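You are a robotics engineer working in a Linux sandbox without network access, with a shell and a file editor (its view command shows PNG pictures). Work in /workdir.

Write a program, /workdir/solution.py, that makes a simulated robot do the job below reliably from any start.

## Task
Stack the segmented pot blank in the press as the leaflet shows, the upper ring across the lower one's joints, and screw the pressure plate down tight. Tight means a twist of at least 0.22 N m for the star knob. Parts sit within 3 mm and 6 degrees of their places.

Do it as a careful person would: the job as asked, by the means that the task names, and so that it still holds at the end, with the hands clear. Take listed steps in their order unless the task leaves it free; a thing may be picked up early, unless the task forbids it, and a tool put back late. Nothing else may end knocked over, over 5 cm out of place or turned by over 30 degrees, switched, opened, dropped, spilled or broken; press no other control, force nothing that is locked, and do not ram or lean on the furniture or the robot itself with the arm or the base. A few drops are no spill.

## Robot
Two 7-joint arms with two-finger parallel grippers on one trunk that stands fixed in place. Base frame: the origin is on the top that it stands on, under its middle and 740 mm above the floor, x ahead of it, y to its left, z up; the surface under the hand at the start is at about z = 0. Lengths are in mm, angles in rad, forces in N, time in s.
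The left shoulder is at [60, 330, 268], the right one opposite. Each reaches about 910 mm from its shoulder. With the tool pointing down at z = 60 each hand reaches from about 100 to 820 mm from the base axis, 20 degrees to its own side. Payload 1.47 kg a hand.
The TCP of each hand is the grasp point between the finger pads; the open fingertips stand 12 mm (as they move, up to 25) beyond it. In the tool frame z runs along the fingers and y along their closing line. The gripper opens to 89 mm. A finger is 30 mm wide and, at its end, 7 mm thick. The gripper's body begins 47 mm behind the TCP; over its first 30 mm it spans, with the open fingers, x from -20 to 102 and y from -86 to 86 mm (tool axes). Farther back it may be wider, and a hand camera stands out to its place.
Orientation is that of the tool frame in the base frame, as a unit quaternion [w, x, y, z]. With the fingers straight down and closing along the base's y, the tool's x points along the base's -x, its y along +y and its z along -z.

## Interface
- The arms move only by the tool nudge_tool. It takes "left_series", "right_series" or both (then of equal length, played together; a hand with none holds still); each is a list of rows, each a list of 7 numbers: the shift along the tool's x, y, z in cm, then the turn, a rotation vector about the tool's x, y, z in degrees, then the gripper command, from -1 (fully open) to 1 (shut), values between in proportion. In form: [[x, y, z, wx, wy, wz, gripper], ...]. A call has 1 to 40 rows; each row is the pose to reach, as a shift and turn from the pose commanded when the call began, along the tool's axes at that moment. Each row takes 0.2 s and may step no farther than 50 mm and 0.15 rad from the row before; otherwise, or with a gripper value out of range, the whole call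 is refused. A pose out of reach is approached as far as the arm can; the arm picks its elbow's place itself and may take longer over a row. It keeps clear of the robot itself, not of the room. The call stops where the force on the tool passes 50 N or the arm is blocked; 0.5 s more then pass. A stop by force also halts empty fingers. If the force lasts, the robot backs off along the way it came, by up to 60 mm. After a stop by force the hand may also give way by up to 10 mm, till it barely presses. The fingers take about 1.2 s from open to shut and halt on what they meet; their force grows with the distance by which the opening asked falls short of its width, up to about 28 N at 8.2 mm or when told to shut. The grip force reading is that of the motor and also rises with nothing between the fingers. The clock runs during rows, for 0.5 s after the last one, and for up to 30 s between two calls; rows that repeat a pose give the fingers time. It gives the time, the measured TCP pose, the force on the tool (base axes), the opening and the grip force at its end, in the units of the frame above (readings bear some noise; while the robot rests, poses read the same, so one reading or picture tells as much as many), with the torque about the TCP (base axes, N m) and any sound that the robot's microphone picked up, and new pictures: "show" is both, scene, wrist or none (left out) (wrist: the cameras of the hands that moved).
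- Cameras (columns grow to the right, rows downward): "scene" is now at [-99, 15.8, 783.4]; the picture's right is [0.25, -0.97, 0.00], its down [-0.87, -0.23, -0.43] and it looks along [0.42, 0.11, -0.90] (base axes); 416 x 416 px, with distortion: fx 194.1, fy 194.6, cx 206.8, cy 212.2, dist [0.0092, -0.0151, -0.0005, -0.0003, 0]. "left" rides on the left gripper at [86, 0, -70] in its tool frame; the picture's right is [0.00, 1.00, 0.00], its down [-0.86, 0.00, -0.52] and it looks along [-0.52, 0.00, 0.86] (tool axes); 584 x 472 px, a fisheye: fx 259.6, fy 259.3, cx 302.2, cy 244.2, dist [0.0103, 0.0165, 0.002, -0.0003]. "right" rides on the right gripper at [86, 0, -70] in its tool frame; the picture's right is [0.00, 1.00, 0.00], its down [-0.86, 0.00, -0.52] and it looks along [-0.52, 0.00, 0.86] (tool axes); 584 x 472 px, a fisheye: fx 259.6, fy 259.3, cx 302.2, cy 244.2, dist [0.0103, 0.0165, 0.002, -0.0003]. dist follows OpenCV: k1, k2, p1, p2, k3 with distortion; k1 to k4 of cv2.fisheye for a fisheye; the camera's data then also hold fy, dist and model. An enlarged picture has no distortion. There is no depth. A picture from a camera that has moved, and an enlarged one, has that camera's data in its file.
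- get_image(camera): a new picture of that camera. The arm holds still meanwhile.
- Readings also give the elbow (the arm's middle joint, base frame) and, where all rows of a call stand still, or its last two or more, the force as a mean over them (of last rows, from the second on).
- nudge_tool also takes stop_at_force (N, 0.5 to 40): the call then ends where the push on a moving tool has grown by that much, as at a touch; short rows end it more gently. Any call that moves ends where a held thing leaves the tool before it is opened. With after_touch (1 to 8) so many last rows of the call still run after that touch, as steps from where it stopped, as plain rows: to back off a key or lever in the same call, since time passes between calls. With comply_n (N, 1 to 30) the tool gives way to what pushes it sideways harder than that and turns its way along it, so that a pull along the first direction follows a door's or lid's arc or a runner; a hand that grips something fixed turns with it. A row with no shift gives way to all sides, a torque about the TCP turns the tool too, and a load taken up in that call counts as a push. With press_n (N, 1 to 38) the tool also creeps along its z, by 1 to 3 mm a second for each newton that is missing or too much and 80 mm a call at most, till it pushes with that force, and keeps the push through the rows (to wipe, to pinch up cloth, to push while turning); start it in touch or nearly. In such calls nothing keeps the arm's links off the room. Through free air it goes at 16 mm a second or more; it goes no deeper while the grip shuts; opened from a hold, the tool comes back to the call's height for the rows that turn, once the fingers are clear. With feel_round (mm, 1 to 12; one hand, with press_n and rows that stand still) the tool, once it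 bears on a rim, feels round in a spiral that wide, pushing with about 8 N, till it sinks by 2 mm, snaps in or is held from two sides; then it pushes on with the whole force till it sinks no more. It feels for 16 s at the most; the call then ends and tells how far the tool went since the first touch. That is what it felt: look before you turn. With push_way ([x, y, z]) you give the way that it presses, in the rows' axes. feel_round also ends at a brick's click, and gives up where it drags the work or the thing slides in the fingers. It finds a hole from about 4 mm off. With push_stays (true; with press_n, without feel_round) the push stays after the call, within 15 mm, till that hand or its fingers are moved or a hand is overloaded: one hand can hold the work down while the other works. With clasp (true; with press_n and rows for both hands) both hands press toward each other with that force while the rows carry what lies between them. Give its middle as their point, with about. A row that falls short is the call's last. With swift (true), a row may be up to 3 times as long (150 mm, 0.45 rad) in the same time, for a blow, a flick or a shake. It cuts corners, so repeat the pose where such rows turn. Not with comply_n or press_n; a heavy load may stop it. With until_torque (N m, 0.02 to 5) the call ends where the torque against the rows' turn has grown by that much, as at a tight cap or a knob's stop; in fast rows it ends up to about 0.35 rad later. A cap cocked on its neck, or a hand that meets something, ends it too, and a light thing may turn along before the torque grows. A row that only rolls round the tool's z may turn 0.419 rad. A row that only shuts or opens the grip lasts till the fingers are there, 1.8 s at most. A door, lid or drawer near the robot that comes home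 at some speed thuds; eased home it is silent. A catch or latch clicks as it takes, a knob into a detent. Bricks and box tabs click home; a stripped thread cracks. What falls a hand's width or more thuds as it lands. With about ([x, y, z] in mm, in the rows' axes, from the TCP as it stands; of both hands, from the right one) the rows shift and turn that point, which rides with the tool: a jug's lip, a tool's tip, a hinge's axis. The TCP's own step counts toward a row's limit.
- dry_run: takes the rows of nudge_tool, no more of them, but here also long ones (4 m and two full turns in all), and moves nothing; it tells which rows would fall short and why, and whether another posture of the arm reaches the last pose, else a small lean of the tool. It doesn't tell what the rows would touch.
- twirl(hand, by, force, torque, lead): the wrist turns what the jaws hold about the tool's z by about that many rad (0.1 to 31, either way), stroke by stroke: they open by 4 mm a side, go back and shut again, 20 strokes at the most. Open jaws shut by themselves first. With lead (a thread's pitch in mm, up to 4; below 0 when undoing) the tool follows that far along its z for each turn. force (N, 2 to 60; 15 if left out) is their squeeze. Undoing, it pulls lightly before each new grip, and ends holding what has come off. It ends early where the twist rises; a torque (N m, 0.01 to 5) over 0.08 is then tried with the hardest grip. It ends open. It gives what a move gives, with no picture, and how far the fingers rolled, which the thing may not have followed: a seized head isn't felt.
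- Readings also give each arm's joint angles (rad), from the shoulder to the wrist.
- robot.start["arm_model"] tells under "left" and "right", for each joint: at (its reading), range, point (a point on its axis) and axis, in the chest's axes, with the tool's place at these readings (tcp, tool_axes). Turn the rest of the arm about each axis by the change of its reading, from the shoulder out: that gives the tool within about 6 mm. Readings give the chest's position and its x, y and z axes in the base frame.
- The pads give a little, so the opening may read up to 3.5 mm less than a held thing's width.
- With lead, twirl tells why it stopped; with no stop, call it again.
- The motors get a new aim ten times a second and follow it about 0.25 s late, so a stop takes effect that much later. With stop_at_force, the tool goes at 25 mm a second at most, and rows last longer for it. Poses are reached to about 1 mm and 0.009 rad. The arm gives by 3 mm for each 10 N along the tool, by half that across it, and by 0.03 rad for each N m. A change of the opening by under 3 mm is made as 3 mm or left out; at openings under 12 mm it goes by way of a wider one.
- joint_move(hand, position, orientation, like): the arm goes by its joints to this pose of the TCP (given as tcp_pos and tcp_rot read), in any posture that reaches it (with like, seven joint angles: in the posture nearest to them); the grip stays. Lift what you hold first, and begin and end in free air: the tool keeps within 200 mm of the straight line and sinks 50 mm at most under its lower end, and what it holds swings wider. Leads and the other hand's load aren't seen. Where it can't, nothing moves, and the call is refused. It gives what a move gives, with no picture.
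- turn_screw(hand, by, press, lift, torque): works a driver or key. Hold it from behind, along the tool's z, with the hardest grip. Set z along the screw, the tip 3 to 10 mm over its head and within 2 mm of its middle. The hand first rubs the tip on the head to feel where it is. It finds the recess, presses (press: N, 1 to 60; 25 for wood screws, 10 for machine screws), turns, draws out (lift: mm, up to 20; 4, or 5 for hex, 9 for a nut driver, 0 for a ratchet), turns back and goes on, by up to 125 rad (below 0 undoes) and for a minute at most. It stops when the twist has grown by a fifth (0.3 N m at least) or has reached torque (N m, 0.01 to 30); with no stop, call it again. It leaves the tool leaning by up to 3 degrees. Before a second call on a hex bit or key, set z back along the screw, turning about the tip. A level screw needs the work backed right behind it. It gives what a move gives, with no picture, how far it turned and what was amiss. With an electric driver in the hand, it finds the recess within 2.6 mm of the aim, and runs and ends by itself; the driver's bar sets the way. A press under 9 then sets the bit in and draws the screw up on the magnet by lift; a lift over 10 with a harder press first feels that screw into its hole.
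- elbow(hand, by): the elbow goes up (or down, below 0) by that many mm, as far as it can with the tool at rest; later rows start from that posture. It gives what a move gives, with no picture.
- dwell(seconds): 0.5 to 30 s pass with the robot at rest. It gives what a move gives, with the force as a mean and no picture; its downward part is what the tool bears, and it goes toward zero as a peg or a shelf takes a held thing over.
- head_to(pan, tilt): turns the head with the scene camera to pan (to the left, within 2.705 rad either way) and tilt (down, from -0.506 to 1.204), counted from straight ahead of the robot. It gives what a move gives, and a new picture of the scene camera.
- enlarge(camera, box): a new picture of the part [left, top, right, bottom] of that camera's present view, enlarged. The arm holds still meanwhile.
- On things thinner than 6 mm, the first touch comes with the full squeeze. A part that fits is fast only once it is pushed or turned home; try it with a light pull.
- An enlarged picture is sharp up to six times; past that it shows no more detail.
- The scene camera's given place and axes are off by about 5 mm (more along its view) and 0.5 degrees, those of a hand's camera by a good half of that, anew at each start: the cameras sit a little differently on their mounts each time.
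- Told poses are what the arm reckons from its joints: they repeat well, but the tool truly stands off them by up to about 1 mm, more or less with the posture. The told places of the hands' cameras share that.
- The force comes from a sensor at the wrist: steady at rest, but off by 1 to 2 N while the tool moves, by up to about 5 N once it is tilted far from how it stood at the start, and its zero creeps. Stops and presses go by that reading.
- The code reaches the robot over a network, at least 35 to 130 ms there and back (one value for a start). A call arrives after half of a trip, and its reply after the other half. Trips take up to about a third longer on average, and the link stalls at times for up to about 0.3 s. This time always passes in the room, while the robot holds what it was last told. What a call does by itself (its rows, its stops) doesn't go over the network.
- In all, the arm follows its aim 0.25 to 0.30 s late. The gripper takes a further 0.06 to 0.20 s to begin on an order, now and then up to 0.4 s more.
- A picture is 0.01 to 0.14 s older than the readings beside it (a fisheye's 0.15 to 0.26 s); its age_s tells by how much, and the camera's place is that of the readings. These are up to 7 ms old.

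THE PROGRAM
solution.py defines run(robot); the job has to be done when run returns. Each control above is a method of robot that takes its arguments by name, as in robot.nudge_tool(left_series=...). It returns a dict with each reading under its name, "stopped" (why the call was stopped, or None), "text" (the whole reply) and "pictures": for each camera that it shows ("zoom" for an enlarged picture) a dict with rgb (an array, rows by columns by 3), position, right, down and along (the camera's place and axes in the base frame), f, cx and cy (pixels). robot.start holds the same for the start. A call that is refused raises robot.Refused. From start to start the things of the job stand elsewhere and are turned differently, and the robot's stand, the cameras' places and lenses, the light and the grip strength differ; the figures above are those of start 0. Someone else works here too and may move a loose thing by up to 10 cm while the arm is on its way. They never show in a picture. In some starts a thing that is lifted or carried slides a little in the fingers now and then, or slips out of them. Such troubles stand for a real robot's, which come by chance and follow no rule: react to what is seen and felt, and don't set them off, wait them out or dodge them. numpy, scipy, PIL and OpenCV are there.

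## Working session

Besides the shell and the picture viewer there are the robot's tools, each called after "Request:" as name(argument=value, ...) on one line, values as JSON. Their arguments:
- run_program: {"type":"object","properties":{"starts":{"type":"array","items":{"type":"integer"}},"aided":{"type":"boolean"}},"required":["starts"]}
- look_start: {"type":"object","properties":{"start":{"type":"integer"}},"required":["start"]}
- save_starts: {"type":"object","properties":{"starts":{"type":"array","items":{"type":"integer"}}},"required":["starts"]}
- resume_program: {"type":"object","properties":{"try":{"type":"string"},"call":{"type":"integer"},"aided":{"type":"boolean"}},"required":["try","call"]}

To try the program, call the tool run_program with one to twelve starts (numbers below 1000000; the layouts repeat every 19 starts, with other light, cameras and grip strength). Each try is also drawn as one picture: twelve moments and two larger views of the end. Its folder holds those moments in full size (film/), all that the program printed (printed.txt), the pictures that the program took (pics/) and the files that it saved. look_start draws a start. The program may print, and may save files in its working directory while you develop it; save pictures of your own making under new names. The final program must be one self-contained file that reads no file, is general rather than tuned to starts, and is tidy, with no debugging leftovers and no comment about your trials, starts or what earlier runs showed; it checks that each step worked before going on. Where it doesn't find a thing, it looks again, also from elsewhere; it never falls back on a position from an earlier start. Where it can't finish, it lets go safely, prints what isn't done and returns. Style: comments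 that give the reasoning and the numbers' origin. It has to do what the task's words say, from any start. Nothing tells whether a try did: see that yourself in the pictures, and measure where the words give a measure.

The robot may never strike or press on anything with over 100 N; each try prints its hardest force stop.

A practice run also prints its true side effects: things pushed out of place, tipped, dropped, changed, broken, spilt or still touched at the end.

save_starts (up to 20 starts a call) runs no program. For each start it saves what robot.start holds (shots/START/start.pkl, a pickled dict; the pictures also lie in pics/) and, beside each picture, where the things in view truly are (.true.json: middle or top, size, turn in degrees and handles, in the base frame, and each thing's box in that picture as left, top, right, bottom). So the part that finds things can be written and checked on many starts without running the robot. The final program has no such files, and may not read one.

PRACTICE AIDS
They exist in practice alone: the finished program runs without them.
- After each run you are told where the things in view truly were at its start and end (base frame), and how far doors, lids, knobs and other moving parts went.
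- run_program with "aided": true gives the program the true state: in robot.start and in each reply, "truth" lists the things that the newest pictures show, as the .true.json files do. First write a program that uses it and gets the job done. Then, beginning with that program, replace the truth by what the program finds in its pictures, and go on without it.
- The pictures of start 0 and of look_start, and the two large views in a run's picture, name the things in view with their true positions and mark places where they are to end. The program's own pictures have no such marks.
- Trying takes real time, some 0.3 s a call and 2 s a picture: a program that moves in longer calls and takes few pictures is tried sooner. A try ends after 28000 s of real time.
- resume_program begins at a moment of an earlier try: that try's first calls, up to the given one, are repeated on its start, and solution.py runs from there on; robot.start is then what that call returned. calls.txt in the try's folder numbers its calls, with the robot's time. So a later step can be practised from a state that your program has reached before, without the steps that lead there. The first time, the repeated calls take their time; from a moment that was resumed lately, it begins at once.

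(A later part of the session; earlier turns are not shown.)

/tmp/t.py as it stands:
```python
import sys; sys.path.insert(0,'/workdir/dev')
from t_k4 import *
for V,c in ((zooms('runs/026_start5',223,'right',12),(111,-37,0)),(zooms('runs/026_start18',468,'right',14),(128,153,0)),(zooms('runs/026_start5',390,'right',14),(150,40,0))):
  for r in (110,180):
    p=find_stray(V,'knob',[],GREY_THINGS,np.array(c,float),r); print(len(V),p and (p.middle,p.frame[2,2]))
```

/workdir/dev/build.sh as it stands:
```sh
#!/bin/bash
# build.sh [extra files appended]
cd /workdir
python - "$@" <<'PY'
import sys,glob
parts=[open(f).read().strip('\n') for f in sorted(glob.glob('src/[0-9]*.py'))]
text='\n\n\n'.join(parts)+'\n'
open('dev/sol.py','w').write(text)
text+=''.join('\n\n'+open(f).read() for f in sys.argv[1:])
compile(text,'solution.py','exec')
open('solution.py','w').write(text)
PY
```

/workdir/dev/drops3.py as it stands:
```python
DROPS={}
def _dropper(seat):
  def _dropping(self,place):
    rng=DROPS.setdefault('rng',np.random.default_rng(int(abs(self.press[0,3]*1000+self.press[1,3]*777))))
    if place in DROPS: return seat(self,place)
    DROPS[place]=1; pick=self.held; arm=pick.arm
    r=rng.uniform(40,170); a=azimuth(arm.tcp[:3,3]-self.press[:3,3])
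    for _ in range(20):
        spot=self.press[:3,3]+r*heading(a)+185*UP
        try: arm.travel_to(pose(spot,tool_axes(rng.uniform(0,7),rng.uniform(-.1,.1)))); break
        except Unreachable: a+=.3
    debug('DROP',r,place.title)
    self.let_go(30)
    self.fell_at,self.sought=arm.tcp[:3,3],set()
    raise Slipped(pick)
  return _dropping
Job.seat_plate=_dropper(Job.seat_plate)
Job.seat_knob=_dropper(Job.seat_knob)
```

```bash
cd /workdir && cat src/50_plan.py src/60_bench.py
```

```text
# ------------------------------------------------------------------------------------------------
# Places and grips
# ------------------------------------------------------------------------------------------------
HOVER = 60.0        # the hand looks at a part from this far above its grip, and carries it as high
CLEAR = 20.0        # this far above the grip, the fingertips are clear of the part

# Over the lower ring the hand's knuckle and body would meet the rod, so the hand leans along the
# segment, towards the camera: the body is thin on the other side. 16 degrees leave some 5 mm.
LEAN = np.radians(16)
# A segment on its side tips back from 45 degrees on; at 57 the hand's knuckle would touch the bench.
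TIP_BACK = np.radians(53)
GRIP_DEPTH = 8.0    # of the fingertips on a segment; a leaning pad's lower corner goes 4 mm deeper


class Place:
    """Where a part belongs, in the press's frame, and the leans that the hand may have there."""

    def __init__(self, name, title, frame, leans):
        self.name, self.title, self.frame, self.leans = name, title, frame, leans
        self.outward = unit(frame[:3, 3] * [1, 1, 0])

    @property
    def ring(self):
        return LOWER_RING if self in LOWER_RING else UPPER_RING

    def miss(self, press, frame):
        """How far a segment at this frame is off, as a share of the 3 mm and 6 degrees allowed."""
        off = inverse(press @ self.frame) @ frame
        return max(norm(off[:2, 3] - [0, norm(self.frame[:2, 3]) - RING_RADIUS]) / 3,
                   abs(azimuth(off[:3, 0])) / np.radians(6))


def ring_places(upper):
    # The lower ring's channel sets its radius. The upper ring lies free, so it gets 0.5 mm more,
    # which opens each joint by as much and keeps a segment from nudging its neighbours.
    radius, leans = (RING_RADIUS + 0.5, (0.0, LEAN, -LEAN)) if upper else (RING_RADIUS, (LEAN,))
    return [Place(wood, f"{('first', 'second')[half]} {wood} segment of the {'upper' if upper else 'lower'} ring",
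                  level_pose(0, 0, BOARD_TOP + upper * SEG_HEIGHT, number * np.pi / 3 + half * np.pi + upper * UPPER_TURN)
                  @ level_pose(radius, 0, 0, np.pi / 2), leans)
            for number, wood in enumerate(WOODS) for half in (0, 1)]


LOWER_RING, UPPER_RING = ring_places(False), ring_places(True)
PLATE_PLACE = Place("plate", "pressure plate", pose(UP * (BOARD_TOP + 2 * SEG_HEIGHT)), (0.0, LEAN, -LEAN))
KNOB_PLACE = Place("knob", "star knob", shifted(PLATE_PLACE.frame, UP * HUB_TOP), (0.0,))
PLACES = [*LOWER_RING, *UPPER_RING, PLATE_PLACE, KNOB_PLACE]


class Grip:
    """A hold from above: the tool's frame in the part's own, and the width between the pads.

    The side where the camera stands counts from the part's x; along shifts the pads that way. At
    a depth of 0 the shut fingers only stand on the part.
    """

    def __init__(self, part, side, lean, along=0.0, depth=GRIP_DEPTH):
        self.tag, self.lean, part = (side, lean, along, depth), lean, part.levelled()
        self.weakness = abs(lean) + 0.03 * abs(along) + 0.4 * (GRIP_DEPTH - depth)
        if depth == 0:
            self.width, depth = 0.0, -15 * np.sin(abs(lean))        # on the lower corners of the 30 mm wide pads
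        elif part.shape is not SEGMENT:
            # The pads have to reach past an overturned knob's boss.
            self.width, depth = (2 * HUB_RADIUS if part.shape is PLATE else KNOB_WIDTH), 18.0 if part.overturned else 13.0
        else:
            self.width = SEG_LENGTH if abs(np.sin(side)) > 0.5 else SEG_WIDTH if part.flat else SEG_HEIGHT
            # A leaning pad overhangs on one side. Set back by half of that, it takes up the least
            # room between the neighbours in the ring.
            along -= (depth + 15 * np.sin(abs(lean))) * np.tan(lean) / 2 if abs(lean) <= LEAN else 0.0
        side += azimuth(part.frame[:3, 0])
        axes = tool_axes(side, lean)
        tip = np.r_[part.middle[:2], part.heights().max() - depth] + along * heading(side)
        self.frame = inverse(part.frame) @ pose(tip - tip_length(self.width) * axes[:, 2], axes)


def plain_grips(part, leans):
    """Grips on the middle of two opposite faces; on a round part that is aslant, the first closes level."""
    sides = (0, np.pi) if part.shape is SEGMENT else part.stray * azimuth(part.frame[2]) + np.arange(6) * np.pi / 3
    return [Grip(part, side, lean) for side in sides for lean in leans]


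def awkward_grips(part):
    """Groups of grips, the best first, that will at least get a part out of a tight spot."""
    if part.shape is not SEGMENT:
        yield plain_grips(part, (0.0, LEAN, -LEAN, 0.5, -0.5))
        return

    def by_the_sides(degrees, alongs, depths):
        return [Grip(part, *way) for way in product((0, np.pi), np.radians(degrees), alongs, depths)]

    # The two sharp ends lie on the long side.
    ends = [Grip(part, side, 0.0, -np.sin(side) * out) for side in (np.pi / 2, -np.pi / 2) for out in (6, 18)]
    if not part.flat:
        yield by_the_sides([0], [0], [6])       # leaves room under the lower finger when it is tipped back
    yield by_the_sides((0, 16, 30, -30, 45, -45), (0, -15, 15), [GRIP_DEPTH]) + ends * int(part.flat)
    # Shallow grips keep the pads above the board or a ring, and the hand above the rod.
    yield by_the_sides((0, 15, -15, 30, -30), np.arange(-24, 25, 3), (5, 2.8))


def pressing_grips(part):
    """Groups of ways to stand the shut fingers on a part's top, the best first."""
    for lean in (0.0, 0.5, -0.5):
        yield [Grip(part, side, lean, 0.0, 0.0) for side in np.arange(8) * np.pi / 4]


def on_bench(part, axes, x, y):
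    """The part with these axes, its middle over that spot and its lowest point on the bench."""
    there = Part(part.name, pose(axes=axes))
    there.frame = pose((x - there.middle[0], y - there.middle[1], -there.heights().min()), axes)
    return there


def pad_gap(tool, opening, solids):
    """The least gap between the two pads, which the balls cover too coarsely, and the solids."""
    heights = np.arange(0, 43, 6)
    points = np.array([(x, side * (opening / 2 + share * thick), tip_length(opening) - height)
                       for height, thick in zip(heights, np.interp(heights, (10, 42), (7, 15)))
                       for x in np.linspace(-15, 15, 7) for side in (-1, 1) for share in (0, 1)])
    points = apply(tool, points)
    return min([points[:, 2].min()] + [solid.distance(points).min() for solid in solids])


def hand_gap(tool, opening, solid):
    balls = hand_balls(opening)
    return (solid.distance(apply(tool, balls[:, :3])) - balls[:, 3]).min()


def widest_opening(width, tools, solids, rod):
    """An opening at which the hand gets round a part by way of these poses and misses all else, or None."""
    for spare, gap in ((17, 4), (11, 2), (6, 1)):
        # At the knuckles, which pass closest to the rod, the balls stand 5 mm proud of the hand.
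        if all(pad_gap(tool, opening, [*solids, rod]) > gap and hand_gap(tool, opening, rod) > -5
               for tool in tools for opening in (width + spare, width)):
            return width + spare
    return None


def way_down(part, grip):
    """The tool's poses on its way to a part: where it looks, with the fingertips just clear, at the grip."""
    tool = part.frame @ grip.frame
    above = shifted(tool, CLEAR * part.up)
    return shifted(above, (HOVER - CLEAR) * UP), above, tool


def load_balls(part, grip):
    """Balls, in the tool frame, that cover a part held by this grip."""
    if part.shape is PLATE:
        balls = np.c_[at_height(circle(50, 12), PLATE_THICK / 2), np.full(12, 19)]
    elif part.shape is KNOB:
        balls = np.array([[0, 0, KNOB_HEIGHT / 2, 24]])
    else:
        balls = np.array([[x, 0, SEG_HEIGHT / 2, 17] for x in (-24, 0, 24)])
    return np.c_[apply(inverse(grip), balls[:, :3]), balls[:, 3]]


def way_in(place, press, spin=0.0):
    """Frames of a part on its way: where the arm's long move ends, close above its place, in it."""
    seat = press @ place.frame @ level_pose(0, 0, 0, spin)
    outward = press[:3, :3] @ place.outward
    if place.name in WOODS:
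        # From outside, as the knuckle can't pass over the rod; then 8 mm above the ring's top.
        return shifted(seat, 45 * outward + 55 * UP), shifted(seat, 4 * outward + (SEG_HEIGHT + 8) * UP), seat
    above = ROD_TOP - seat[2, 3]
    return shifted(seat, (above + 45) * UP), shifted(seat, (above + 8) * UP), seat


class Pick:
    """One way to take a part: the arm, the grip, the opening and the postures above the part."""

    def __init__(self, rig, arm, part, grip):
        self.arm, self.part, self.grip, self.tag = arm, part, grip, (arm.hand, *grip.tag)
        axes = part.levelled().frame[:3, :3]
        self.rest = turn_z(-azimuth(axes[:, 0])) @ axes         # which way up it lay
        tools, solids, rod = way_down(part, grip), rig.solids(without=part, rod=False), PRESS.at(rig.press)[1]
        self.opening = None if self.tag in part.failed else widest_opening(grip.width, tools[1:], solids, rod)
        self.postures = self.opening and arm.postures_for(tools[::2], self.opening, solids, False)
        self.cost = np.inf
        if self.postures:
            # Room for the pads is worth something, and so is not having to change arms.
            self.cost = self.postures[0][0] + 0.15 * (17 + grip.width - self.opening) + 0.5 * arm.parked
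# ------------------------------------------------------------------------------------------------
# Knowing what lies where
# ------------------------------------------------------------------------------------------------
KIT_REACH = 620.0       # the kit lies round its press; farther off stand the things of other jobs


def all_behind(x, top=1500.0, sides=(-1500.0, 1500.0)):
    return Prism(rectangle(x, 1500, *sides), 0, top)


# Until they are found: things as tall as the rod may stand anywhere, a leaflet on the bench's far
# half, and the wall no farther off than the survey needs it to be.
UNKNOWN_BENCH = [all_behind(-100, ROD_TOP), all_behind(400, LEAFLET_TOP), all_behind(640)]

# What has the knob's colour: the floor behind the bench's near edge, the mast's foot, the arms' feet.
GREY_THINGS = [Prism(rectangle(-1500, -60, -1500, 1500), 0, 120), Prism(rectangle(-150, 65, -65, 65), 0, 120),
               *(Prism(circle(68, 12), 0, 200, pose((60, y, 0))) for y in (-330, 330))]

# Places for a hand's camera to look from, on its own side. It looks down and a little ahead, which
# shows some 700 mm of bench each way. The further ones show what the arms' bases and the press hide.
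SURVEY = [(270, 130, 440), (270, 480, 440)]
FURTHER_SURVEY = [(200, 0, 400), (230, 600, 400), (340, 300, 420), (330, -60, 420)]


class Rig:
    """The robot, and what it knows of the bench."""

    def __init__(self, robot):
        self.robot = robot
        self.arms = {hand: Arm(self, hand) for hand in HANDS}
        self.press = self.leaflet = self.wall = None
        self.loose = []         # the parts on the bench
        self.placed = {}        # the parts in the press, by their places
        self.dismissed = []     # what passed for a part from afar but not at close hand, since the last pick
        self.fell_at = None     # where the hand was when a part last slipped
        self.span = None        # the stretch of bench, in y, that is known to hold only the kit

    def call(self, name, **arguments):
        reply = getattr(self.robot, name)(**arguments)
        for arm in self.arms.values():
            arm.read(reply)
        return reply

    def solids(self, without=None, rod=True):
        if self.leaflet is None:
            return UNKNOWN_BENCH
        solids = [LEAFLET.moved(self.leaflet), *PRESS.at(self.press)[:1 + rod], all_behind(self.wall)]
        for sides in ((-1500, self.span[0]), (self.span[1], 1500)):     # the kits of other jobs, with their leaflets
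            solids += [all_behind(100, ROD_TOP, sides), all_behind(self.leaflet[0, 3], LEAFLET_TOP, sides)]
        return solids + [solid for part in [*self.loose, *self.placed.values()] if part is not without
                         for solid in part.solids()]

    def room_at(self, spots, without=None):
        """How far each spot is from other things, and from the nearer arm's foot."""
        return (np.min([solid.distance(spots) for solid in self.solids(without)], axis=0),
                np.min([norm((spots - arm.kinematics.shoulder)[..., :2]) for arm in self.arms.values()], axis=0))

    def look_from(self, arm, place):
        """A wide picture from above; place counts y towards the arm's own side."""
        arm.set_opening(FULL_OPENING)
        arm.travel_to(camera_at(np.multiply(place, (1, np.sign(arm.kinematics.shoulder[1]), 1)), np.pi, -0.3))
        return arm.look()

    def survey(self):
        views = {arm: [arm.view(self.robot.start["pictures"][arm.hand])] for arm in self.arms.values()}
        press = leaflet = None
        for places in (SURVEY, FURTHER_SURVEY):
            for arm in self.arms.values():
                views[arm] += [self.look_from(arm, place) for place in places]
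            seen = [view for own in views.values() for view in own]
            press = find_press(seen)
            leaflet = None if press is None else find_leaflet(seen, press)
            if leaflet is not None:
                break
        else:
            raise Trouble("the press and its leaflet are not to be found")
        self.press, self.leaflet, self.wall = press, leaflet, find_wall(seen, leaflet)
        self.span = press[1, 3] + np.array([-400.0, 400.0])
        debug("wall", self.wall - press[0, 3])
        for arm in sorted(self.arms.values(), key=lambda arm: arm.parked):
            self.calibrate(arm)
            for view in views[arm]:
                view.mount = arm.mount
        if all(arm.press is None for arm in self.arms.values()):
            raise Trouble("neither camera can measure the press")
        better = find_leaflet(seen, self.press)
        self.leaflet = leaflet if better is None else better
        for view in seen:
            self.take_in(view)

    def close_views(self, arm, centre, half=BOARD_HALF + 15):
        """Enlarged pictures of a square of bench from three sides, as far as the arm gets there."""
        corners = Prism(rectangle(-half, half, -half, half), 0, BOARD_TOP, pose(centre, self.press[:3, :3])).corners()
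        views = []
        for side in azimuth(centre - arm.kinematics.shoulder) + np.array([-2.0, 0.0, 2.0]):
            with suppress(Unreachable):
                arm.travel_to(camera_at(centre + 125 * heading(side) + 275 * UP, side, 0.0))
                views.append(arm.look(corners))
        return views

    def views_round(self, centre, **options):
        """An arm that has at least two close views of that spot, and those views."""
        for arm in sorted(self.arms.values(), key=lambda arm: arm.parked):
            views = [] if arm.press is None else self.close_views(arm, centre, **options)
            if len(views) > 1:
                return arm, views
        raise Unreachable("neither camera gets a close look")

    def calibrate(self, arm):
        """Finds how the camera sits on the hand, and the press, from several sides of the press.

        The camera's errors turn with the hand while the press stays, which tells them apart. An
        arm that is too far off to manage that can still fetch parts nearer.
        """
        views = self.close_views(arm, self.press[:3, 3])
        if len(views) > 1:
            # The mount is told to be off by about 3 mm and 0.3 degrees. A true fit finds four fifths
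            # of the edges, one that suits only one of the pictures about half.
            press, share = fit_edges(views, PRESS, self.press, LEVEL_SPREADS, (18, 14, 10, 8, 6, 4, 3, 2, 1.5),
                                     mount_spreads=(3, 3, 3, 0.006, 0.006, 0.006))
            debug("calibrated", arm.hand, len(views), press, share, views[0].mount)
            if share > 0.67:
                self.press, arm.press, arm.mount = press, press, views[0].mount

    def press_in(self, arm, views, held=()):
        """The press as these pictures show it. What the arm or the camera are off by in this very
        posture, they are off by for the press and the parts alike."""
        press, share = fit_edges(views, PRESS, arm.press, (1, 1, 1e-3, 1e-5, 1e-5, 0.003), (2.5, 1.5),
                                 [solid for part in (*held, *self.placed.values()) for solid in part.solids()])
        debug("    press", inverse(arm.press) @ press, share)
        return press if share > 0.5 else arm.press

    def measure(self, views, part, spread):
        """A part's frame and clarity, if it lies in the plane that it is thought to."""
        upright = np.abs(part.up @ part.frame[:3, :3]) > 0.9        # which of its own axes points up
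        spreads = np.r_[np.where(upright, 1e-3, spread), np.where(upright & (part.shape is not PLATE), 0.07, 1e-5)]
        return locate(views, part.shape, part.frame, spreads, self.solids(without=part))

    def take_in(self, view):
        """Brings the list of loose parts up to date with a wide picture."""
        for part in list(self.loose):
            part.doubt += 0.2           # someone may have moved it since
            colour = top_colour(view, part, self.solids(without=part)[:3])
            if colour is not None and norm(part.middle - view.eye) < 550 and abs(colour[0]) < 0.06:
                self.loose.remove(part)         # bare bench
        for seen in find_parts(view, [*PRESS.at(self.press), LEAFLET.moved(self.leaflet)]):
            twins = [part for part in self.loose if part.overlaps(seen)]
            outside = norm(seen.middle - self.press[:3, 3]) > KIT_REACH or seen.middle[0] > self.wall - 25
            dismissed = any(part.name == seen.name and part.overlaps(seen) for part in self.dismissed)
            # A piece of the plate's rim can pass for a segment, and a stray for a part that lies level.
            if outside or dismissed or any(twin.doubt < seen.doubt or twin.studied
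                                           or twin.shape is PLATE and seen.shape is not PLATE for twin in twins):
                continue
            known = next((twin for twin in twins if twin.name == seen.name), seen)
            if norm(known.middle - seen.middle) > 8:
                known.failed.clear()
            known.frame, known.doubt = seen.frame, seen.doubt
            self.loose = [part for part in self.loose if part not in twins] + [known]
            # A hand at a part reaches 130 mm beyond it.
            self.span = np.array([min(self.span[0], seen.middle[1] - 130), max(self.span[1], seen.middle[1] + 130)])

    def dismiss(self, part):
        self.loose.remove(part)
        self.dismissed.append(part)

    def lying(self, name):
        return [part for part in self.loose if part.name == name]

    def to_do(self):
        return [place for place in PLACES if place not in self.placed]

    def uncovered(self):
        """The filled places of the ring that lies on top."""
        ring = UPPER_RING if any(place in self.placed for place in UPPER_RING) else LOWER_RING
        return [place for place in ring if place in self.placed and PLATE_PLACE not in self.placed]

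    def short_of(self, name):
        return len(self.lying(name)) < sum(place.name == name for place in self.to_do())

    def hunt(self, name, spot, reach):
        """Looks closely round a spot for a part that lies anyhow."""
        centre, names = spot * [1, 1, 0], LOOKS_LIKE.get(name, [name])
        alike = [solid for part in (*self.loose, *self.placed.values()) if part.name in names
                 for solid in part.solids()] + PRESS.at(self.press) * ("board" in names)
        with suppress(Unreachable):
            views = self.views_round(centre, half=reach - 20)[1]
            stray = find_stray(views, name, alike, self.solids() + GREY_THINGS, centre, reach)
            debug("stray", name, centre, stray and stray.frame)
            self.loose += [stray] if stray else []

    def search(self, name):
        """Looks for a part that is not accounted for: all over the bench, then closely where it may have fallen."""
        for place in SURVEY + FURTHER_SURVEY:
            for arm in sorted(self.arms.values(), key=lambda arm: arm.parked):
                with suppress(Unreachable):
                    self.take_in(self.look_from(arm, place))
                if not self.short_of(name):
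                    return
        for spot in (self.press[:3, 3], self.fell_at):
            if spot is not None and self.short_of(name):
                self.hunt(name, spot, 180)
```

```bash
cd /workdir && sed -n 1,260p src/70_job.py
```

```text
# ------------------------------------------------------------------------------------------------
# Handling the parts
# ------------------------------------------------------------------------------------------------
TRIES = 16          # steps that may be spent on one part; it takes one if all goes well
CRAMPED = 5.0       # a pick that costs more comes so near the robot's body that it is often refused
KNOB_TORQUE = 0.33  # N m: half as much again as the 0.22 that count as tight
MEETING = (340.0, 0.0, 260.0)       # both hands get there level, well above the rod and short of the leaflet
KNOB_TURNS = 2 * np.pi * (ROD_TOP - 5 - KNOB_PLACE.frame[2, 3]) / ROD_PITCH     # from the thread's start to the hub


class Job(Rig):
    def __init__(self, robot):
        super().__init__(robot)
        self.held = None        # the pick by which a part is in a hand
        self.in_doubt = False   # whether the stack has to be looked over before going on
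        self.sought = set()     # the names that a search has not made up, since the last fall
        self.tight = False

    def call(self, name, **arguments):
        reply = super().call(name, **arguments)
        if self.held and self.held.arm.opening < self.held.grip.width - 5:      # the pads give by up to 3.5 mm
            pick, self.held = self.held, None
            pick.arm.load, pick.arm.aim = NO_LOAD, pick.arm.tcp.copy()
            self.fell_at, self.sought = pick.arm.tcp[:3, 3], set()
            raise Slipped(pick)
        return reply

    # Choosing -----------------------------------------------------------------------------------
    def entry(self, arm, place, grip):
        """The postures for bringing a part to its place by this grip, and the spin of a round one."""
        spins = [0.0]
        if place.name not in WOODS:
            # The wrist has the most room to turn with the camera pointing away from the shoulder.
            away = azimuth(arm.press[:3, 3] - arm.kinematics.shoulder)
            spins = away - azimuth((arm.press @ grip.frame)[:3, 0]) + np.array([0.0, 0.8, -0.8])
        solids = self.solids(rod=False)
        for spin in spins:
            postures = arm.postures_for([frame @ grip.frame for frame in way_in(place, arm.press, spin)],
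                                        grip.width, solids, False)
            if postures:
                return postures, spin
        return [], 0.0

    def direct_pick(self, parts, place):
        """The easiest way to take one of these parts straight to the place, or None."""
        picks = [Pick(self, arm, part, grip) for part in parts if part.flat for grip in plain_grips(part, place.leans)
                 for arm in self.arms.values() if arm.press is not None]
        best, least = None, np.inf
        for pick in sorted(picks, key=lambda pick: pick.cost):
            if pick.cost >= least:
                break
            postures = self.entry(pick.arm, place, pick.grip)[0]
            # An upright hand needs the least room between the neighbours.
            cost = pick.cost + postures[0][0] + 4 * abs(pick.grip.lean - place.leans[0]) if postures else np.inf
            if cost < least:
                best, least = pick, cost
        return best

    def awkward_pick(self, parts, groups=awkward_grips):
        """The best way to get at one of these parts at all, or None."""
        for ranked in zip_longest(*map(groups, parts), fillvalue=()):
            picks = [Pick(self, arm, part, grip) for part, group in zip(parts, ranked) for grip in group
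                     for arm in self.arms.values()]
            picks = [pick for pick in picks if pick.postures]
            if picks:
                return min(picks, key=lambda pick: pick.cost + pick.grip.weakness)
        return None

    def free_spot(self, pick, place):
        """A near spot where the held part can be set down and then be taken well."""
        arm, part = pick.arm, pick.part
        x, y = np.meshgrid(np.arange(150, 520, 30), np.arange(self.span[0], self.span[1], 30))
        spots = np.c_[x.ravel(), y.ravel(), np.full(x.size, 5.0)]
        room, reach = self.room_at(spots)
        room -= PLATE_RADIUS if part.shape is PLATE else SEG_LENGTH / 2
        costs = norm(spots - arm.tcp[:3, 3]) + 8 * np.maximum(0, 45 - room) + 3 * np.maximum(0, 300 - reach)
        free = [i for i in np.argsort(costs) if room[i] > 15]
        spots = spots[free[:40:4] + free[40::12]]           # the nearest may all suit only the other arm
        axes = arm.tcp[:3, :3] @ pick.grip.frame[:3, :3].T
        lying = turn_z(azimuth(axes[:, 0])) @ pick.rest
        tried = []
        for rolls in ([0.0],) if abs(pick.rest[2, 2]) > 0.9 else ([TIP_BACK, -TIP_BACK], [0.0]):
            for spot, spin, roll in product(spots, np.radians([0, 45, -45, 90, -90, 135, -135, 180]), rolls):
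                there = on_bench(part, turn_z(spin) @ lying @ turn([roll, 0, 0]), *spot[:2])
                down = Pick(self, arm, there, pick.grip)
                tried.append(down)
                if down.cost < 4 + 3 * abs(roll):
                    if place is None or not there.flat:
                        return down
                    onward = self.direct_pick([there], place)
                    if onward and onward.cost < CRAMPED:
                        return down
        if not any(down.postures for down in tried):
            raise Trouble(f"there is no free spot for the {part.name}")
        return min(tried, key=lambda down: down.cost)

    # Taking and setting down ----------------------------------------------------------------------
    def approach(self, pick):
        """Takes a close look at the part and brings the fingertips to just above it; gives the grip's pose."""
        arm, part, grip = pick.arm, pick.part, pick.grip
        arm.set_opening(pick.opening)
        part.failed.add(pick.tag)           # until it has worked
        arm.travel(pick.postures)
        expected = part.frame
        view = arm.look()
        self.take_in(view)
        if part not in self.loose:
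            raise Trouble(f"the {part.name} is not where it was")
        part.frame, clarity = self.measure([view], part, 4)
        debug("pick", part.name, arm.hand, grip.tag, pick.opening, pick.cost, part.frame, clarity)
        # A knob has much the same outline however it lies: its clarity is about 2.8 when upright, else 1.7.
        if clarity < (1.4 if part.studied else 2.2 if part.shape is KNOB else 1.7):
            self.dismiss(part)
            if not part.studied:
                self.hunt(part.name, part.middle, 110)
            raise Trouble(f"what lies there is no {part.name}, or does not lie level")
        # A round part looks the same after a sixth of a turn, a segment on its side after half of
        # one: keep the turn that the grip counts from.
        spin = expected[:3, :3] @ turn_between(expected[:3, :3], part.frame[:3, :3]) @ part.up
        back = wrap(spin, part.shape.period if part.flat else np.pi) - spin
        part.frame = turned_about(part.middle, back * part.up, part.frame)
        _, above, tool = way_down(part, grip)
        change = inverse(expected @ grip.frame) @ tool
        if norm(change[:3, 3]) > 15 or norm(turn_between(np.eye(3), change[:3, :3])) > 0.3 or pad_gap(
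                tool, pick.opening, self.solids(without=part)) < 0.5:
            raise Trouble(f"the {part.name} lies otherwise than it seemed to")

        if not arm.can_move(tool):
            raise Unreachable(f"the {arm.hand} arm may not go down to the {part.name}")
        if arm.feel(above, step=10):
            raise Trouble(f"the hand met something above the {part.name}")
        arm.settle(above[:3, 3])
        return tool

    def take(self, pick):
        arm, part, grip = pick.arm, pick.part, pick.grip
        tool = self.approach(pick)
        if arm.feel(shifted(arm.aim, -CLEAR * part.up), step=4) and arm.tcp[2, 3] > tool[2, 3] + 2:
            raise Trouble(f"the fingers met something at the {part.name}")
        arm.settle(tool[:3, 3], guard=TOUCH)
        arm.set_opening(0)
        debug("gripped", arm.opening, arm.tcp[:3, 3] - tool[:3, 3], arm.force)
        if not -4 < arm.opening - grip.width < 3:
            arm.set_opening(pick.opening)
            raise Trouble(f"the fingers missed the {part.name}")
        self.loose.remove(part)
        part.failed.clear()
        self.dismissed.clear()
        self.held, arm.load = pick, load_balls(part, grip.frame)
        arm.shift((ROD_TOP if part.middle[2] > BOARD_TOP else HOVER) * UP)      # out of the press, past the rod's tip

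    def way_out(self, pick):
        """The level shift towards the most room that is free for the part and for the hand on it, or None."""
        part, ways = pick.part, at_height(circle(45, 24), 0.0)
        outline = part.middle + 0.9 * (part.solids()[0].corners() - part.middle)
        room, reach = self.room_at(outline + np.multiply.outer([0.2, 0.6, 1.0], ways)[:, :, None], part)
        gains = np.minimum(np.minimum(room, reach - 150).min(2), 40).sum(0)
        for i in np.argsort(-gains):
            tools = [shifted(part.frame @ pick.grip.frame, share * ways[i]) for share in (0, 0.5, 1)]
            if room[:, i].min() > 0 and pick.arm.postures_for(tools, 0, self.solids(without=part), False):
                return ways[i]
        return None

    def drag(self, part):
        """Draws a part that the fingers can't get round into the open, under the shut fingertips."""
        pick = self.awkward_pick([part], pressing_grips)
        way = pick and self.way_out(pick)
        if way is None:
            self.dismiss(part)
            raise Trouble(f"the {part.name} cannot be got at")
        arm = pick.arm
        self.approach(pick)
        arm.set_opening(0)
        arm.feel(shifted(arm.aim, -(CLEAR + 5) * part.up), step=2)
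        arm.shift(-1.5 * UP)                    # some 5 N, by which the pads hold it better than the bench does
        arm.shift(way, guard=2 * TOUCH, step=3)
        debug("dragged", way, arm.force)
        arm.shift(HOVER * UP)
        self.loose.remove(part)
        arm.set_opening(FULL_OPENING)
        self.take_in(arm.look())

    def let_go(self, spare):
        arm, self.held = self.held.arm, None
        arm.load = NO_LOAD
        arm.set_opening(arm.opening + spare)

    def put_aside(self, place):
        """Sets the held part down on the bench; a segment that lay on its side is tipped back."""
        pick = self.held
        arm = pick.arm
        down = self.free_spot(pick, place)
        tool = down.part.frame @ pick.grip.frame
        arm.travel(down.postures)
        arm.feel(shifted(tool, 12 * UP), step=10)
        arm.feel(shifted(tool, -5 * UP), step=2)
        debug("put aside", down.part.frame, arm.tcp[:3, 3] - tool[:3, 3])
        self.let_go(down.opening - pick.grip.width)
        arm.shift(-25 * arm.aim[:3, 2], step=5)
        arm.shift(HOVER * UP)
        self.take_in(arm.look())

    def turn_over(self):
        """Passes an overturned knob to the other hand, which takes it from the far side, crosswise."""
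        giver, grip = self.held.arm, self.held.grip
        taker, side = giver.other, azimuth(grip.frame[:3, 0])
        # The knob's top faces the taker; the giver's camera points up and the taker's ahead.
        quarter = np.pi / 2 * np.sign(taker.kinematics.shoulder[1])
        giver.travel_to(pose(MEETING, turn([-quarter, 0, 0]) @ turn_z(-quarter - side)) @ grip.frame)
        knob = Part("knob", pose(MEETING))
        pick = Pick(self, taker, knob, Grip(knob, side + quarter, 0.0))
        tool = giver.tcp @ inverse(grip.frame) @ pick.grip.frame
        back = pose(-HOVER * UP)
        taker.set_opening(FULL_OPENING)
        giver.parked = True         # it stays there while the other arm comes
        try:
            taker.travel_to(tool @ back)
        finally:
            giver.parked = False
        if not taker.feel(tool, step=5):
            taker.set_opening(0)
        debug("passed", taker.opening, inverse(tool) @ taker.tcp, taker.force, giver.force)
        if abs(taker.opening - KNOB_WIDTH) > 4:
            taker.set_opening(FULL_OPENING)
            taker.move(tool @ back)
            raise Trouble("the other hand missed the knob")
        self.let_go(17)
        self.held, taker.load = pick, load_balls(knob, pick.grip.frame)
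        giver.move(giver.aim @ back, step=10)

    # Into the press ---------------------------------------------------------------------------------
    def line_up(self, place, spin):
        """Measures the held part and the press in one picture; gives the tool's pose at the seat."""
        arm, part, grip = self.held.arm, self.held.part, self.held.grip
        view = arm.look()
        # One picture can't tell a shift along the line of sight, but a part only slides downwards.
        part.frame, clarity = locate([view], part.shape, arm.tcp @ inverse(grip.frame), (0.39, 0.39, 3, 0.01, 0.01, 0.01))
        debug("line up", place.title, "slid", grip.frame @ inverse(arm.tcp) @ part.frame, clarity)
        if clarity < 1.35:
            raise Trouble(f"the {part.name} has shifted too far in the fingers")
        part.frame[2, 3] = min(part.frame[2, 3], (arm.tcp @ inverse(grip.frame))[2, 3] + 0.5)
        grip.frame = inverse(part.frame) @ arm.tcp
        return way_in(place, self.press_in(arm, [view], [part]), spin)[2] @ grip.frame

    def bring(self, place):
        """Carries the held part to just above its place; gives the tool's pose at the seat."""
        arm, grip = self.held.arm, self.held.grip
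        postures, spin = self.entry(arm, place, grip)
        arm.travel(postures)
        if arm.feel(way_in(place, arm.press, spin)[1] @ grip.frame, step=10):
            raise Trouble(f"the {place.name} met something on its way in")
        return self.line_up(place, spin)

    def seat_segment(self, place):
        arm, part = self.held.arm, self.held.part
        tool = self.bring(place)
        outward = self.press[:3, :3] @ place.outward
        # The ring's joints are half a millimetre wide, but a segment is a wedge: 3 mm farther out it
        # has 2 mm on either side. So it goes down out there, to just above what bears it, and then in.
        clear = (2 + FENCE_HEIGHT * (place in LOWER_RING)) * UP
```

```bash
cd /workdir && sed -n 261,500p src/70_job.py
```

```text
        out = shifted(tool, 3 * outward + clear)
        arm.move(shifted(out, (arm.aim[2, 3] - out[2, 3]) * UP), guard=TOUCH, step=5)
        if arm.feel(out, step=4) and arm.tcp[2, 3] > out[2, 3] + 1.5:
            raise Trouble(f"the {place.title} met something above its place")
        debug("out", arm.tcp[:3, 3] - out[:3, 3], arm.force)
        if not arm.move(shifted(tool, clear), guard=TOUCH, step=1):
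            arm.settle(tool[:3, 3], guard=TOUCH)
        debug("in", arm.tcp[:3, 3] - tool[:3, 3], arm.force)
        arm.shift(-clear - 2 * UP, guard=TOUCH, step=1)
        if arm.tcp[2, 3] > tool[2, 3] + 1.5:
            arm.feel(shifted(arm.aim, (tool[2, 3] - 2 - arm.aim[2, 3]) * UP), step=1)
        debug("down", arm.tcp[:3, 3] - tool[:3, 3], arm.force)
        if arm.tcp[2, 3] > tool[2, 3] + 4.5:        # from less, it slides off the channel's sloped wall
            raise Trouble(f"the {place.title} does not go down")
        self.let_go(4.5)
        debug("open", arm.opening, arm.force)
        part.frame = arm.press @ place.frame
        self.placed[place] = part
        arm.shift(30 * UP, step=10)
        arm.shift(45 * outward + 25 * UP)
        view = arm.look()
        frame, clarity = self.measure([view], part, 1.5)
        miss = place.miss(self.press_in(arm, [view]), frame)
        debug("placed", inverse(arm.press @ place.frame) @ frame, clarity, miss)
        # A finished ring gets a closer look in any case, before it is covered.
        self.in_doubt |= clarity < 1.4 or miss > 0.7 or all(each in self.placed for each in place.ring)

    def review(self):
        """Measures the uncovered segments from three sides; those out of place count as loose again."""
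        arm, views = self.views_round(self.press[:3, 3])
        press = self.press_in(arm, views)
        for place in self.uncovered():
            part = self.placed[place]
            part.frame, clarity = self.measure(views, part, 4)
            debug("review", place.title, inverse(press @ place.frame) @ part.frame, clarity)
            if clarity < 1.4 or place.miss(press, part.frame) > 0.8:
                print(f"The {place.title} is out of place.")
                del self.placed[place]
                if clarity >= 1.4:
                    self.loose.append(Part(part.name, part.frame, studied=True))
        self.in_doubt = False

    def onto_rod(self, place):
        """Lowers the held plate or knob over the rod's tip; gives the tool's pose at the seat."""
        arm = self.held.arm
        tool = self.bring(place)
        arm.move(shifted(tool, (arm.aim[2, 3] - tool[2, 3]) * UP))
        arm.settle(tool[:3, 3])
        # The tool's height at which the part's underside is level with the rod's top.
        on_tip = tool[2, 3] + ROD_TOP - place.frame[2, 3]
        arm.feel(shifted(arm.aim, (on_tip - 4 - arm.aim[2, 3]) * UP), step=1.5)
        debug("on rod", arm.tcp[:3, 3] - tool[:3, 3], arm.tcp[2, 3] - on_tip, arm.force)
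        if arm.tcp[2, 3] > on_tip - 2.5:
            reply = self.call("nudge_tool", show="none", press_n=6, feel_round=4,
                              **{arm.hand + "_series": arm.rows(arm.aim, 1)})
            arm.aim = pose(arm.tcp[:3, 3], arm.aim[:3, :3])
            debug("felt round", reply["stopped"], reply["text"].splitlines()[-3:], arm.tcp[:3, 3] - tool[:3, 3])
        if arm.tcp[2, 3] > on_tip - 2.5:
            raise Trouble(f"the {place.title} does not go on the rod")
        return tool

    def seat_plate(self, place):
        arm, part = self.held.arm, self.held.part
        tool = self.onto_rod(place)
        for height, step in ((4, 4), (-3, 1)):
            arm.feel(shifted(arm.aim, (tool[2, 3] + height - arm.aim[2, 3]) * UP), step=step)
        debug("down", arm.tcp[:3, 3] - tool[:3, 3], arm.force)
        if arm.tcp[2, 3] > tool[2, 3] + 3:
            raise Trouble("the plate does not go down on the ring")
        self.let_go(12)
        part.frame = arm.press @ place.frame
        self.placed[place] = part
        arm.shift(HOVER * UP)

    def screw_down(self, arm, seat):
        """Twirls the knob till the twist is there; gives the angle that took, or None."""
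        rolled = 0.0
        while rolled < 2 * KNOB_TURNS:
            reply = self.call("twirl", hand=arm.hand, by=25, lead=ROD_PITCH, torque=KNOB_TORQUE, force=20)
            arm.aim, arm.asked_opening = arm.tcp.copy(), arm.opening
            rolled += max(reply["fingers rolled"], 1.0)
            debug("twirl", reply["fingers rolled"], reply["strokes"], arm.tcp[:3, 3] - seat[:3, 3], arm.opening)
            if "torque" in (reply["stopped"] or ""):
                return rolled
            # The open hand drifts from stroke to stroke: back to where the knob should be by now.
            to_go = max(KNOB_TURNS - rolled, 0) * ROD_PITCH / (2 * np.pi)
            arm.move(pose(seat[:3, 3] + to_go * UP, arm.aim[:3, :3]), guard=TOUCH)
        return None

    def seat_knob(self, place):
        pick = self.held
        arm, part = pick.arm, pick.part
        tool = self.onto_rod(place)
        arm.feel(shifted(arm.aim, -6 * UP), step=1)         # the thread begins 5 mm down the bore
        debug("thread", arm.tcp[:3, 3] - tool[:3, 3], arm.force)
        self.held, arm.load = None, NO_LOAD                 # the rod holds it from here on
        part.frame = arm.press @ place.frame
        self.placed[place] = part
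        rolled = self.screw_down(arm, pose(np.r_[arm.tcp[:2, 3], tool[2, 3]]))
        self.tight = rolled is not None and rolled > 0.7 * KNOB_TURNS       # an earlier twist is a cocked knob's
        if rolled and not self.tight:
            self.call("twirl", hand=arm.hand, by=-31, lead=-ROD_PITCH, force=20)
            arm.aim = arm.tcp.copy()
            if arm.opening < KNOB_WIDTH + 2:                # it ends holding what has come off
                del self.placed[place]
                self.held, arm.load, arm.asked_opening = pick, load_balls(part, pick.grip.frame), 0
                raise Trouble("the knob jammed on the thread")
        arm.set_opening(KNOB_WIDTH + 21)
        arm.shift(HOVER * UP)

    # The whole job ----------------------------------------------------------------------------------
    def recover(self, place, trouble):
        """Gets the hands clear and empty."""
        for arm in self.arms.values():
            if arm.tcp[2, 3] < 150:
                arm.shift(min(150 - arm.tcp[2, 3], 75) * UP)
        if self.held:
            self.put_aside(place)
        elif isinstance(trouble, Slipped):
            arm = trouble.pick.arm
            arm.set_opening(FULL_OPENING)
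            self.take_in(arm.look())

    def make_room(self, part):
        """For a part that can't be taken: puts its nearest neighbour aside, or else drags it."""
        places = {self.placed[place]: place for place in self.uncovered()}
        gaps = {other: other.solids()[0].distance(apply(part.frame, part.shape.edges[:, :3])).min()
                for other in (*self.loose, *places) if other is not part}
        for other in sorted(gaps, key=gaps.get):
            pick = self.awkward_pick([other]) if gaps[other] < 25 else None         # a finger needs less than that
            if pick:
                if other in places:
                    self.loose.append(self.placed.pop(places[other]))
                self.take(pick)
                self.put_aside(None)
                return
        self.drag(part)

    def clear_away(self, stray):
        self.in_doubt = True
        pick = self.awkward_pick([stray])
        if pick:
            self.take(pick)
            if stray.overturned and stray.shape is KNOB:
                self.turn_over()
            self.put_aside(None)
        else:
            self.make_room(stray)

    def fill(self, place):
        """Takes a part to its place, or at least to a spot from which it can be taken there."""
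        parts = self.lying(place.name)
        if not parts:
            self.sought, self.dismissed = self.sought - {place.name}, []
            raise Trouble(f"no {place.name} is to be found")
        direct = self.direct_pick(parts, place)
        awkward = None if direct and direct.cost < CRAMPED else self.awkward_pick(parts)
        if direct and not (awkward and awkward.cost < direct.cost - 2):
            self.take(direct)
            {"plate": self.seat_plate, "knob": self.seat_knob}.get(place.name, self.seat_segment)(place)
        elif awkward:
            self.take(awkward)
            self.put_aside(place)
        else:
            self.make_room(parts[0])

    def next_step(self, place):
        """A part that is not accounted for may lie in the press, so it is found and cleared away first."""
        missing = [name for name in COLOURS if self.short_of(name) and name not in self.sought]
        strays = [part for part in self.loose if part.stray]
        if strays:
            self.clear_away(strays[0])
        elif missing:
            self.search(missing[0])
            if self.short_of(missing[0]):
                self.sought.add(missing[0])
        elif self.in_doubt:
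            self.review()
        else:
            self.fill(place)

    def work(self):
        """Fills the places in the leaflet's order, and tries again where something goes wrong."""
        trouble, tries = None, dict.fromkeys(PLACES, 0)
        while self.to_do():
            place = self.to_do()[0]
            tries[place] += 1
            if tries[place] > TRIES:
                raise Trouble(f"the {place.title} has had its {TRIES} tries")
            try:
                if trouble:
                    self.recover(place, trouble)
                    trouble = None
                self.next_step(place)
            except Trouble as caught:
                print(f"At the {place.title}: {caught}.")
                trouble = caught
                low = [arm for arm in self.arms.values() if norm((arm.tcp - self.press)[:2, 3]) < 130]
                self.in_doubt |= bool(low) and not isinstance(caught, Unreachable)

    def set_down_here(self):
        if self.held:
            arm = self.held.arm
            arm.feel(shifted(arm.aim, -arm.aim[2, 3] * UP), step=10)
            self.let_go(17)
            arm.shift(HOVER * UP)

    def withdraw(self):
        """Sets down what a hand still holds, on a free spot or else where it is, and takes the hands clear."""
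        for step in (lambda: self.recover(None, None), self.set_down_here, *(arm.park for arm in self.arms.values())):
            try:
                step()
            except (Trouble, self.robot.Refused) as trouble:
                print(f"While withdrawing: {trouble}.")


def run(robot):
    job = Job(robot)
    try:
        job.survey()
        debug([(part.name, part.middle.round()) for part in job.loose])
        job.work()
    except (Trouble, robot.Refused) as trouble:
        print(f"Giving up: {trouble}.")
    job.withdraw()
    missing = [place.title for place in job.to_do()] + ["screwing the knob tight"] * (not job.tight)
    print("Not done: " + ", ".join(missing) + "." if missing else "The blank is stacked and the knob is tight.")
```

```bash
cd /workdir && sed -i 's/GREY_THINGS,np/GREY_THINGS+FAR,np/' /tmp/t.py && timeout 550 python /tmp/t.py 2>&1 | grep -v 'stray?' | tail -20; dev/build.sh dev/debug.py dev/drops3.py
```

```text
3 (array([107.84, -35.61,  11.49]), np.float64(-0.9998833198554677))
3 (array([107.73, -35.39,  11.16]), np.float64(-0.9999158569452329))
3 (array([125.7 , 150.27,  11.93]), np.float64(-0.9999415876831768))
3 (array([125.44, 150.52,  11.98]), np.float64(-0.9999354948702687))
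3 (array([107.91, -35.58,  11.35]), np.float64(-0.9995288904256985))
3 (array([107.57, -35.62,  11.47]), np.float64(-0.9998042658772821))
```

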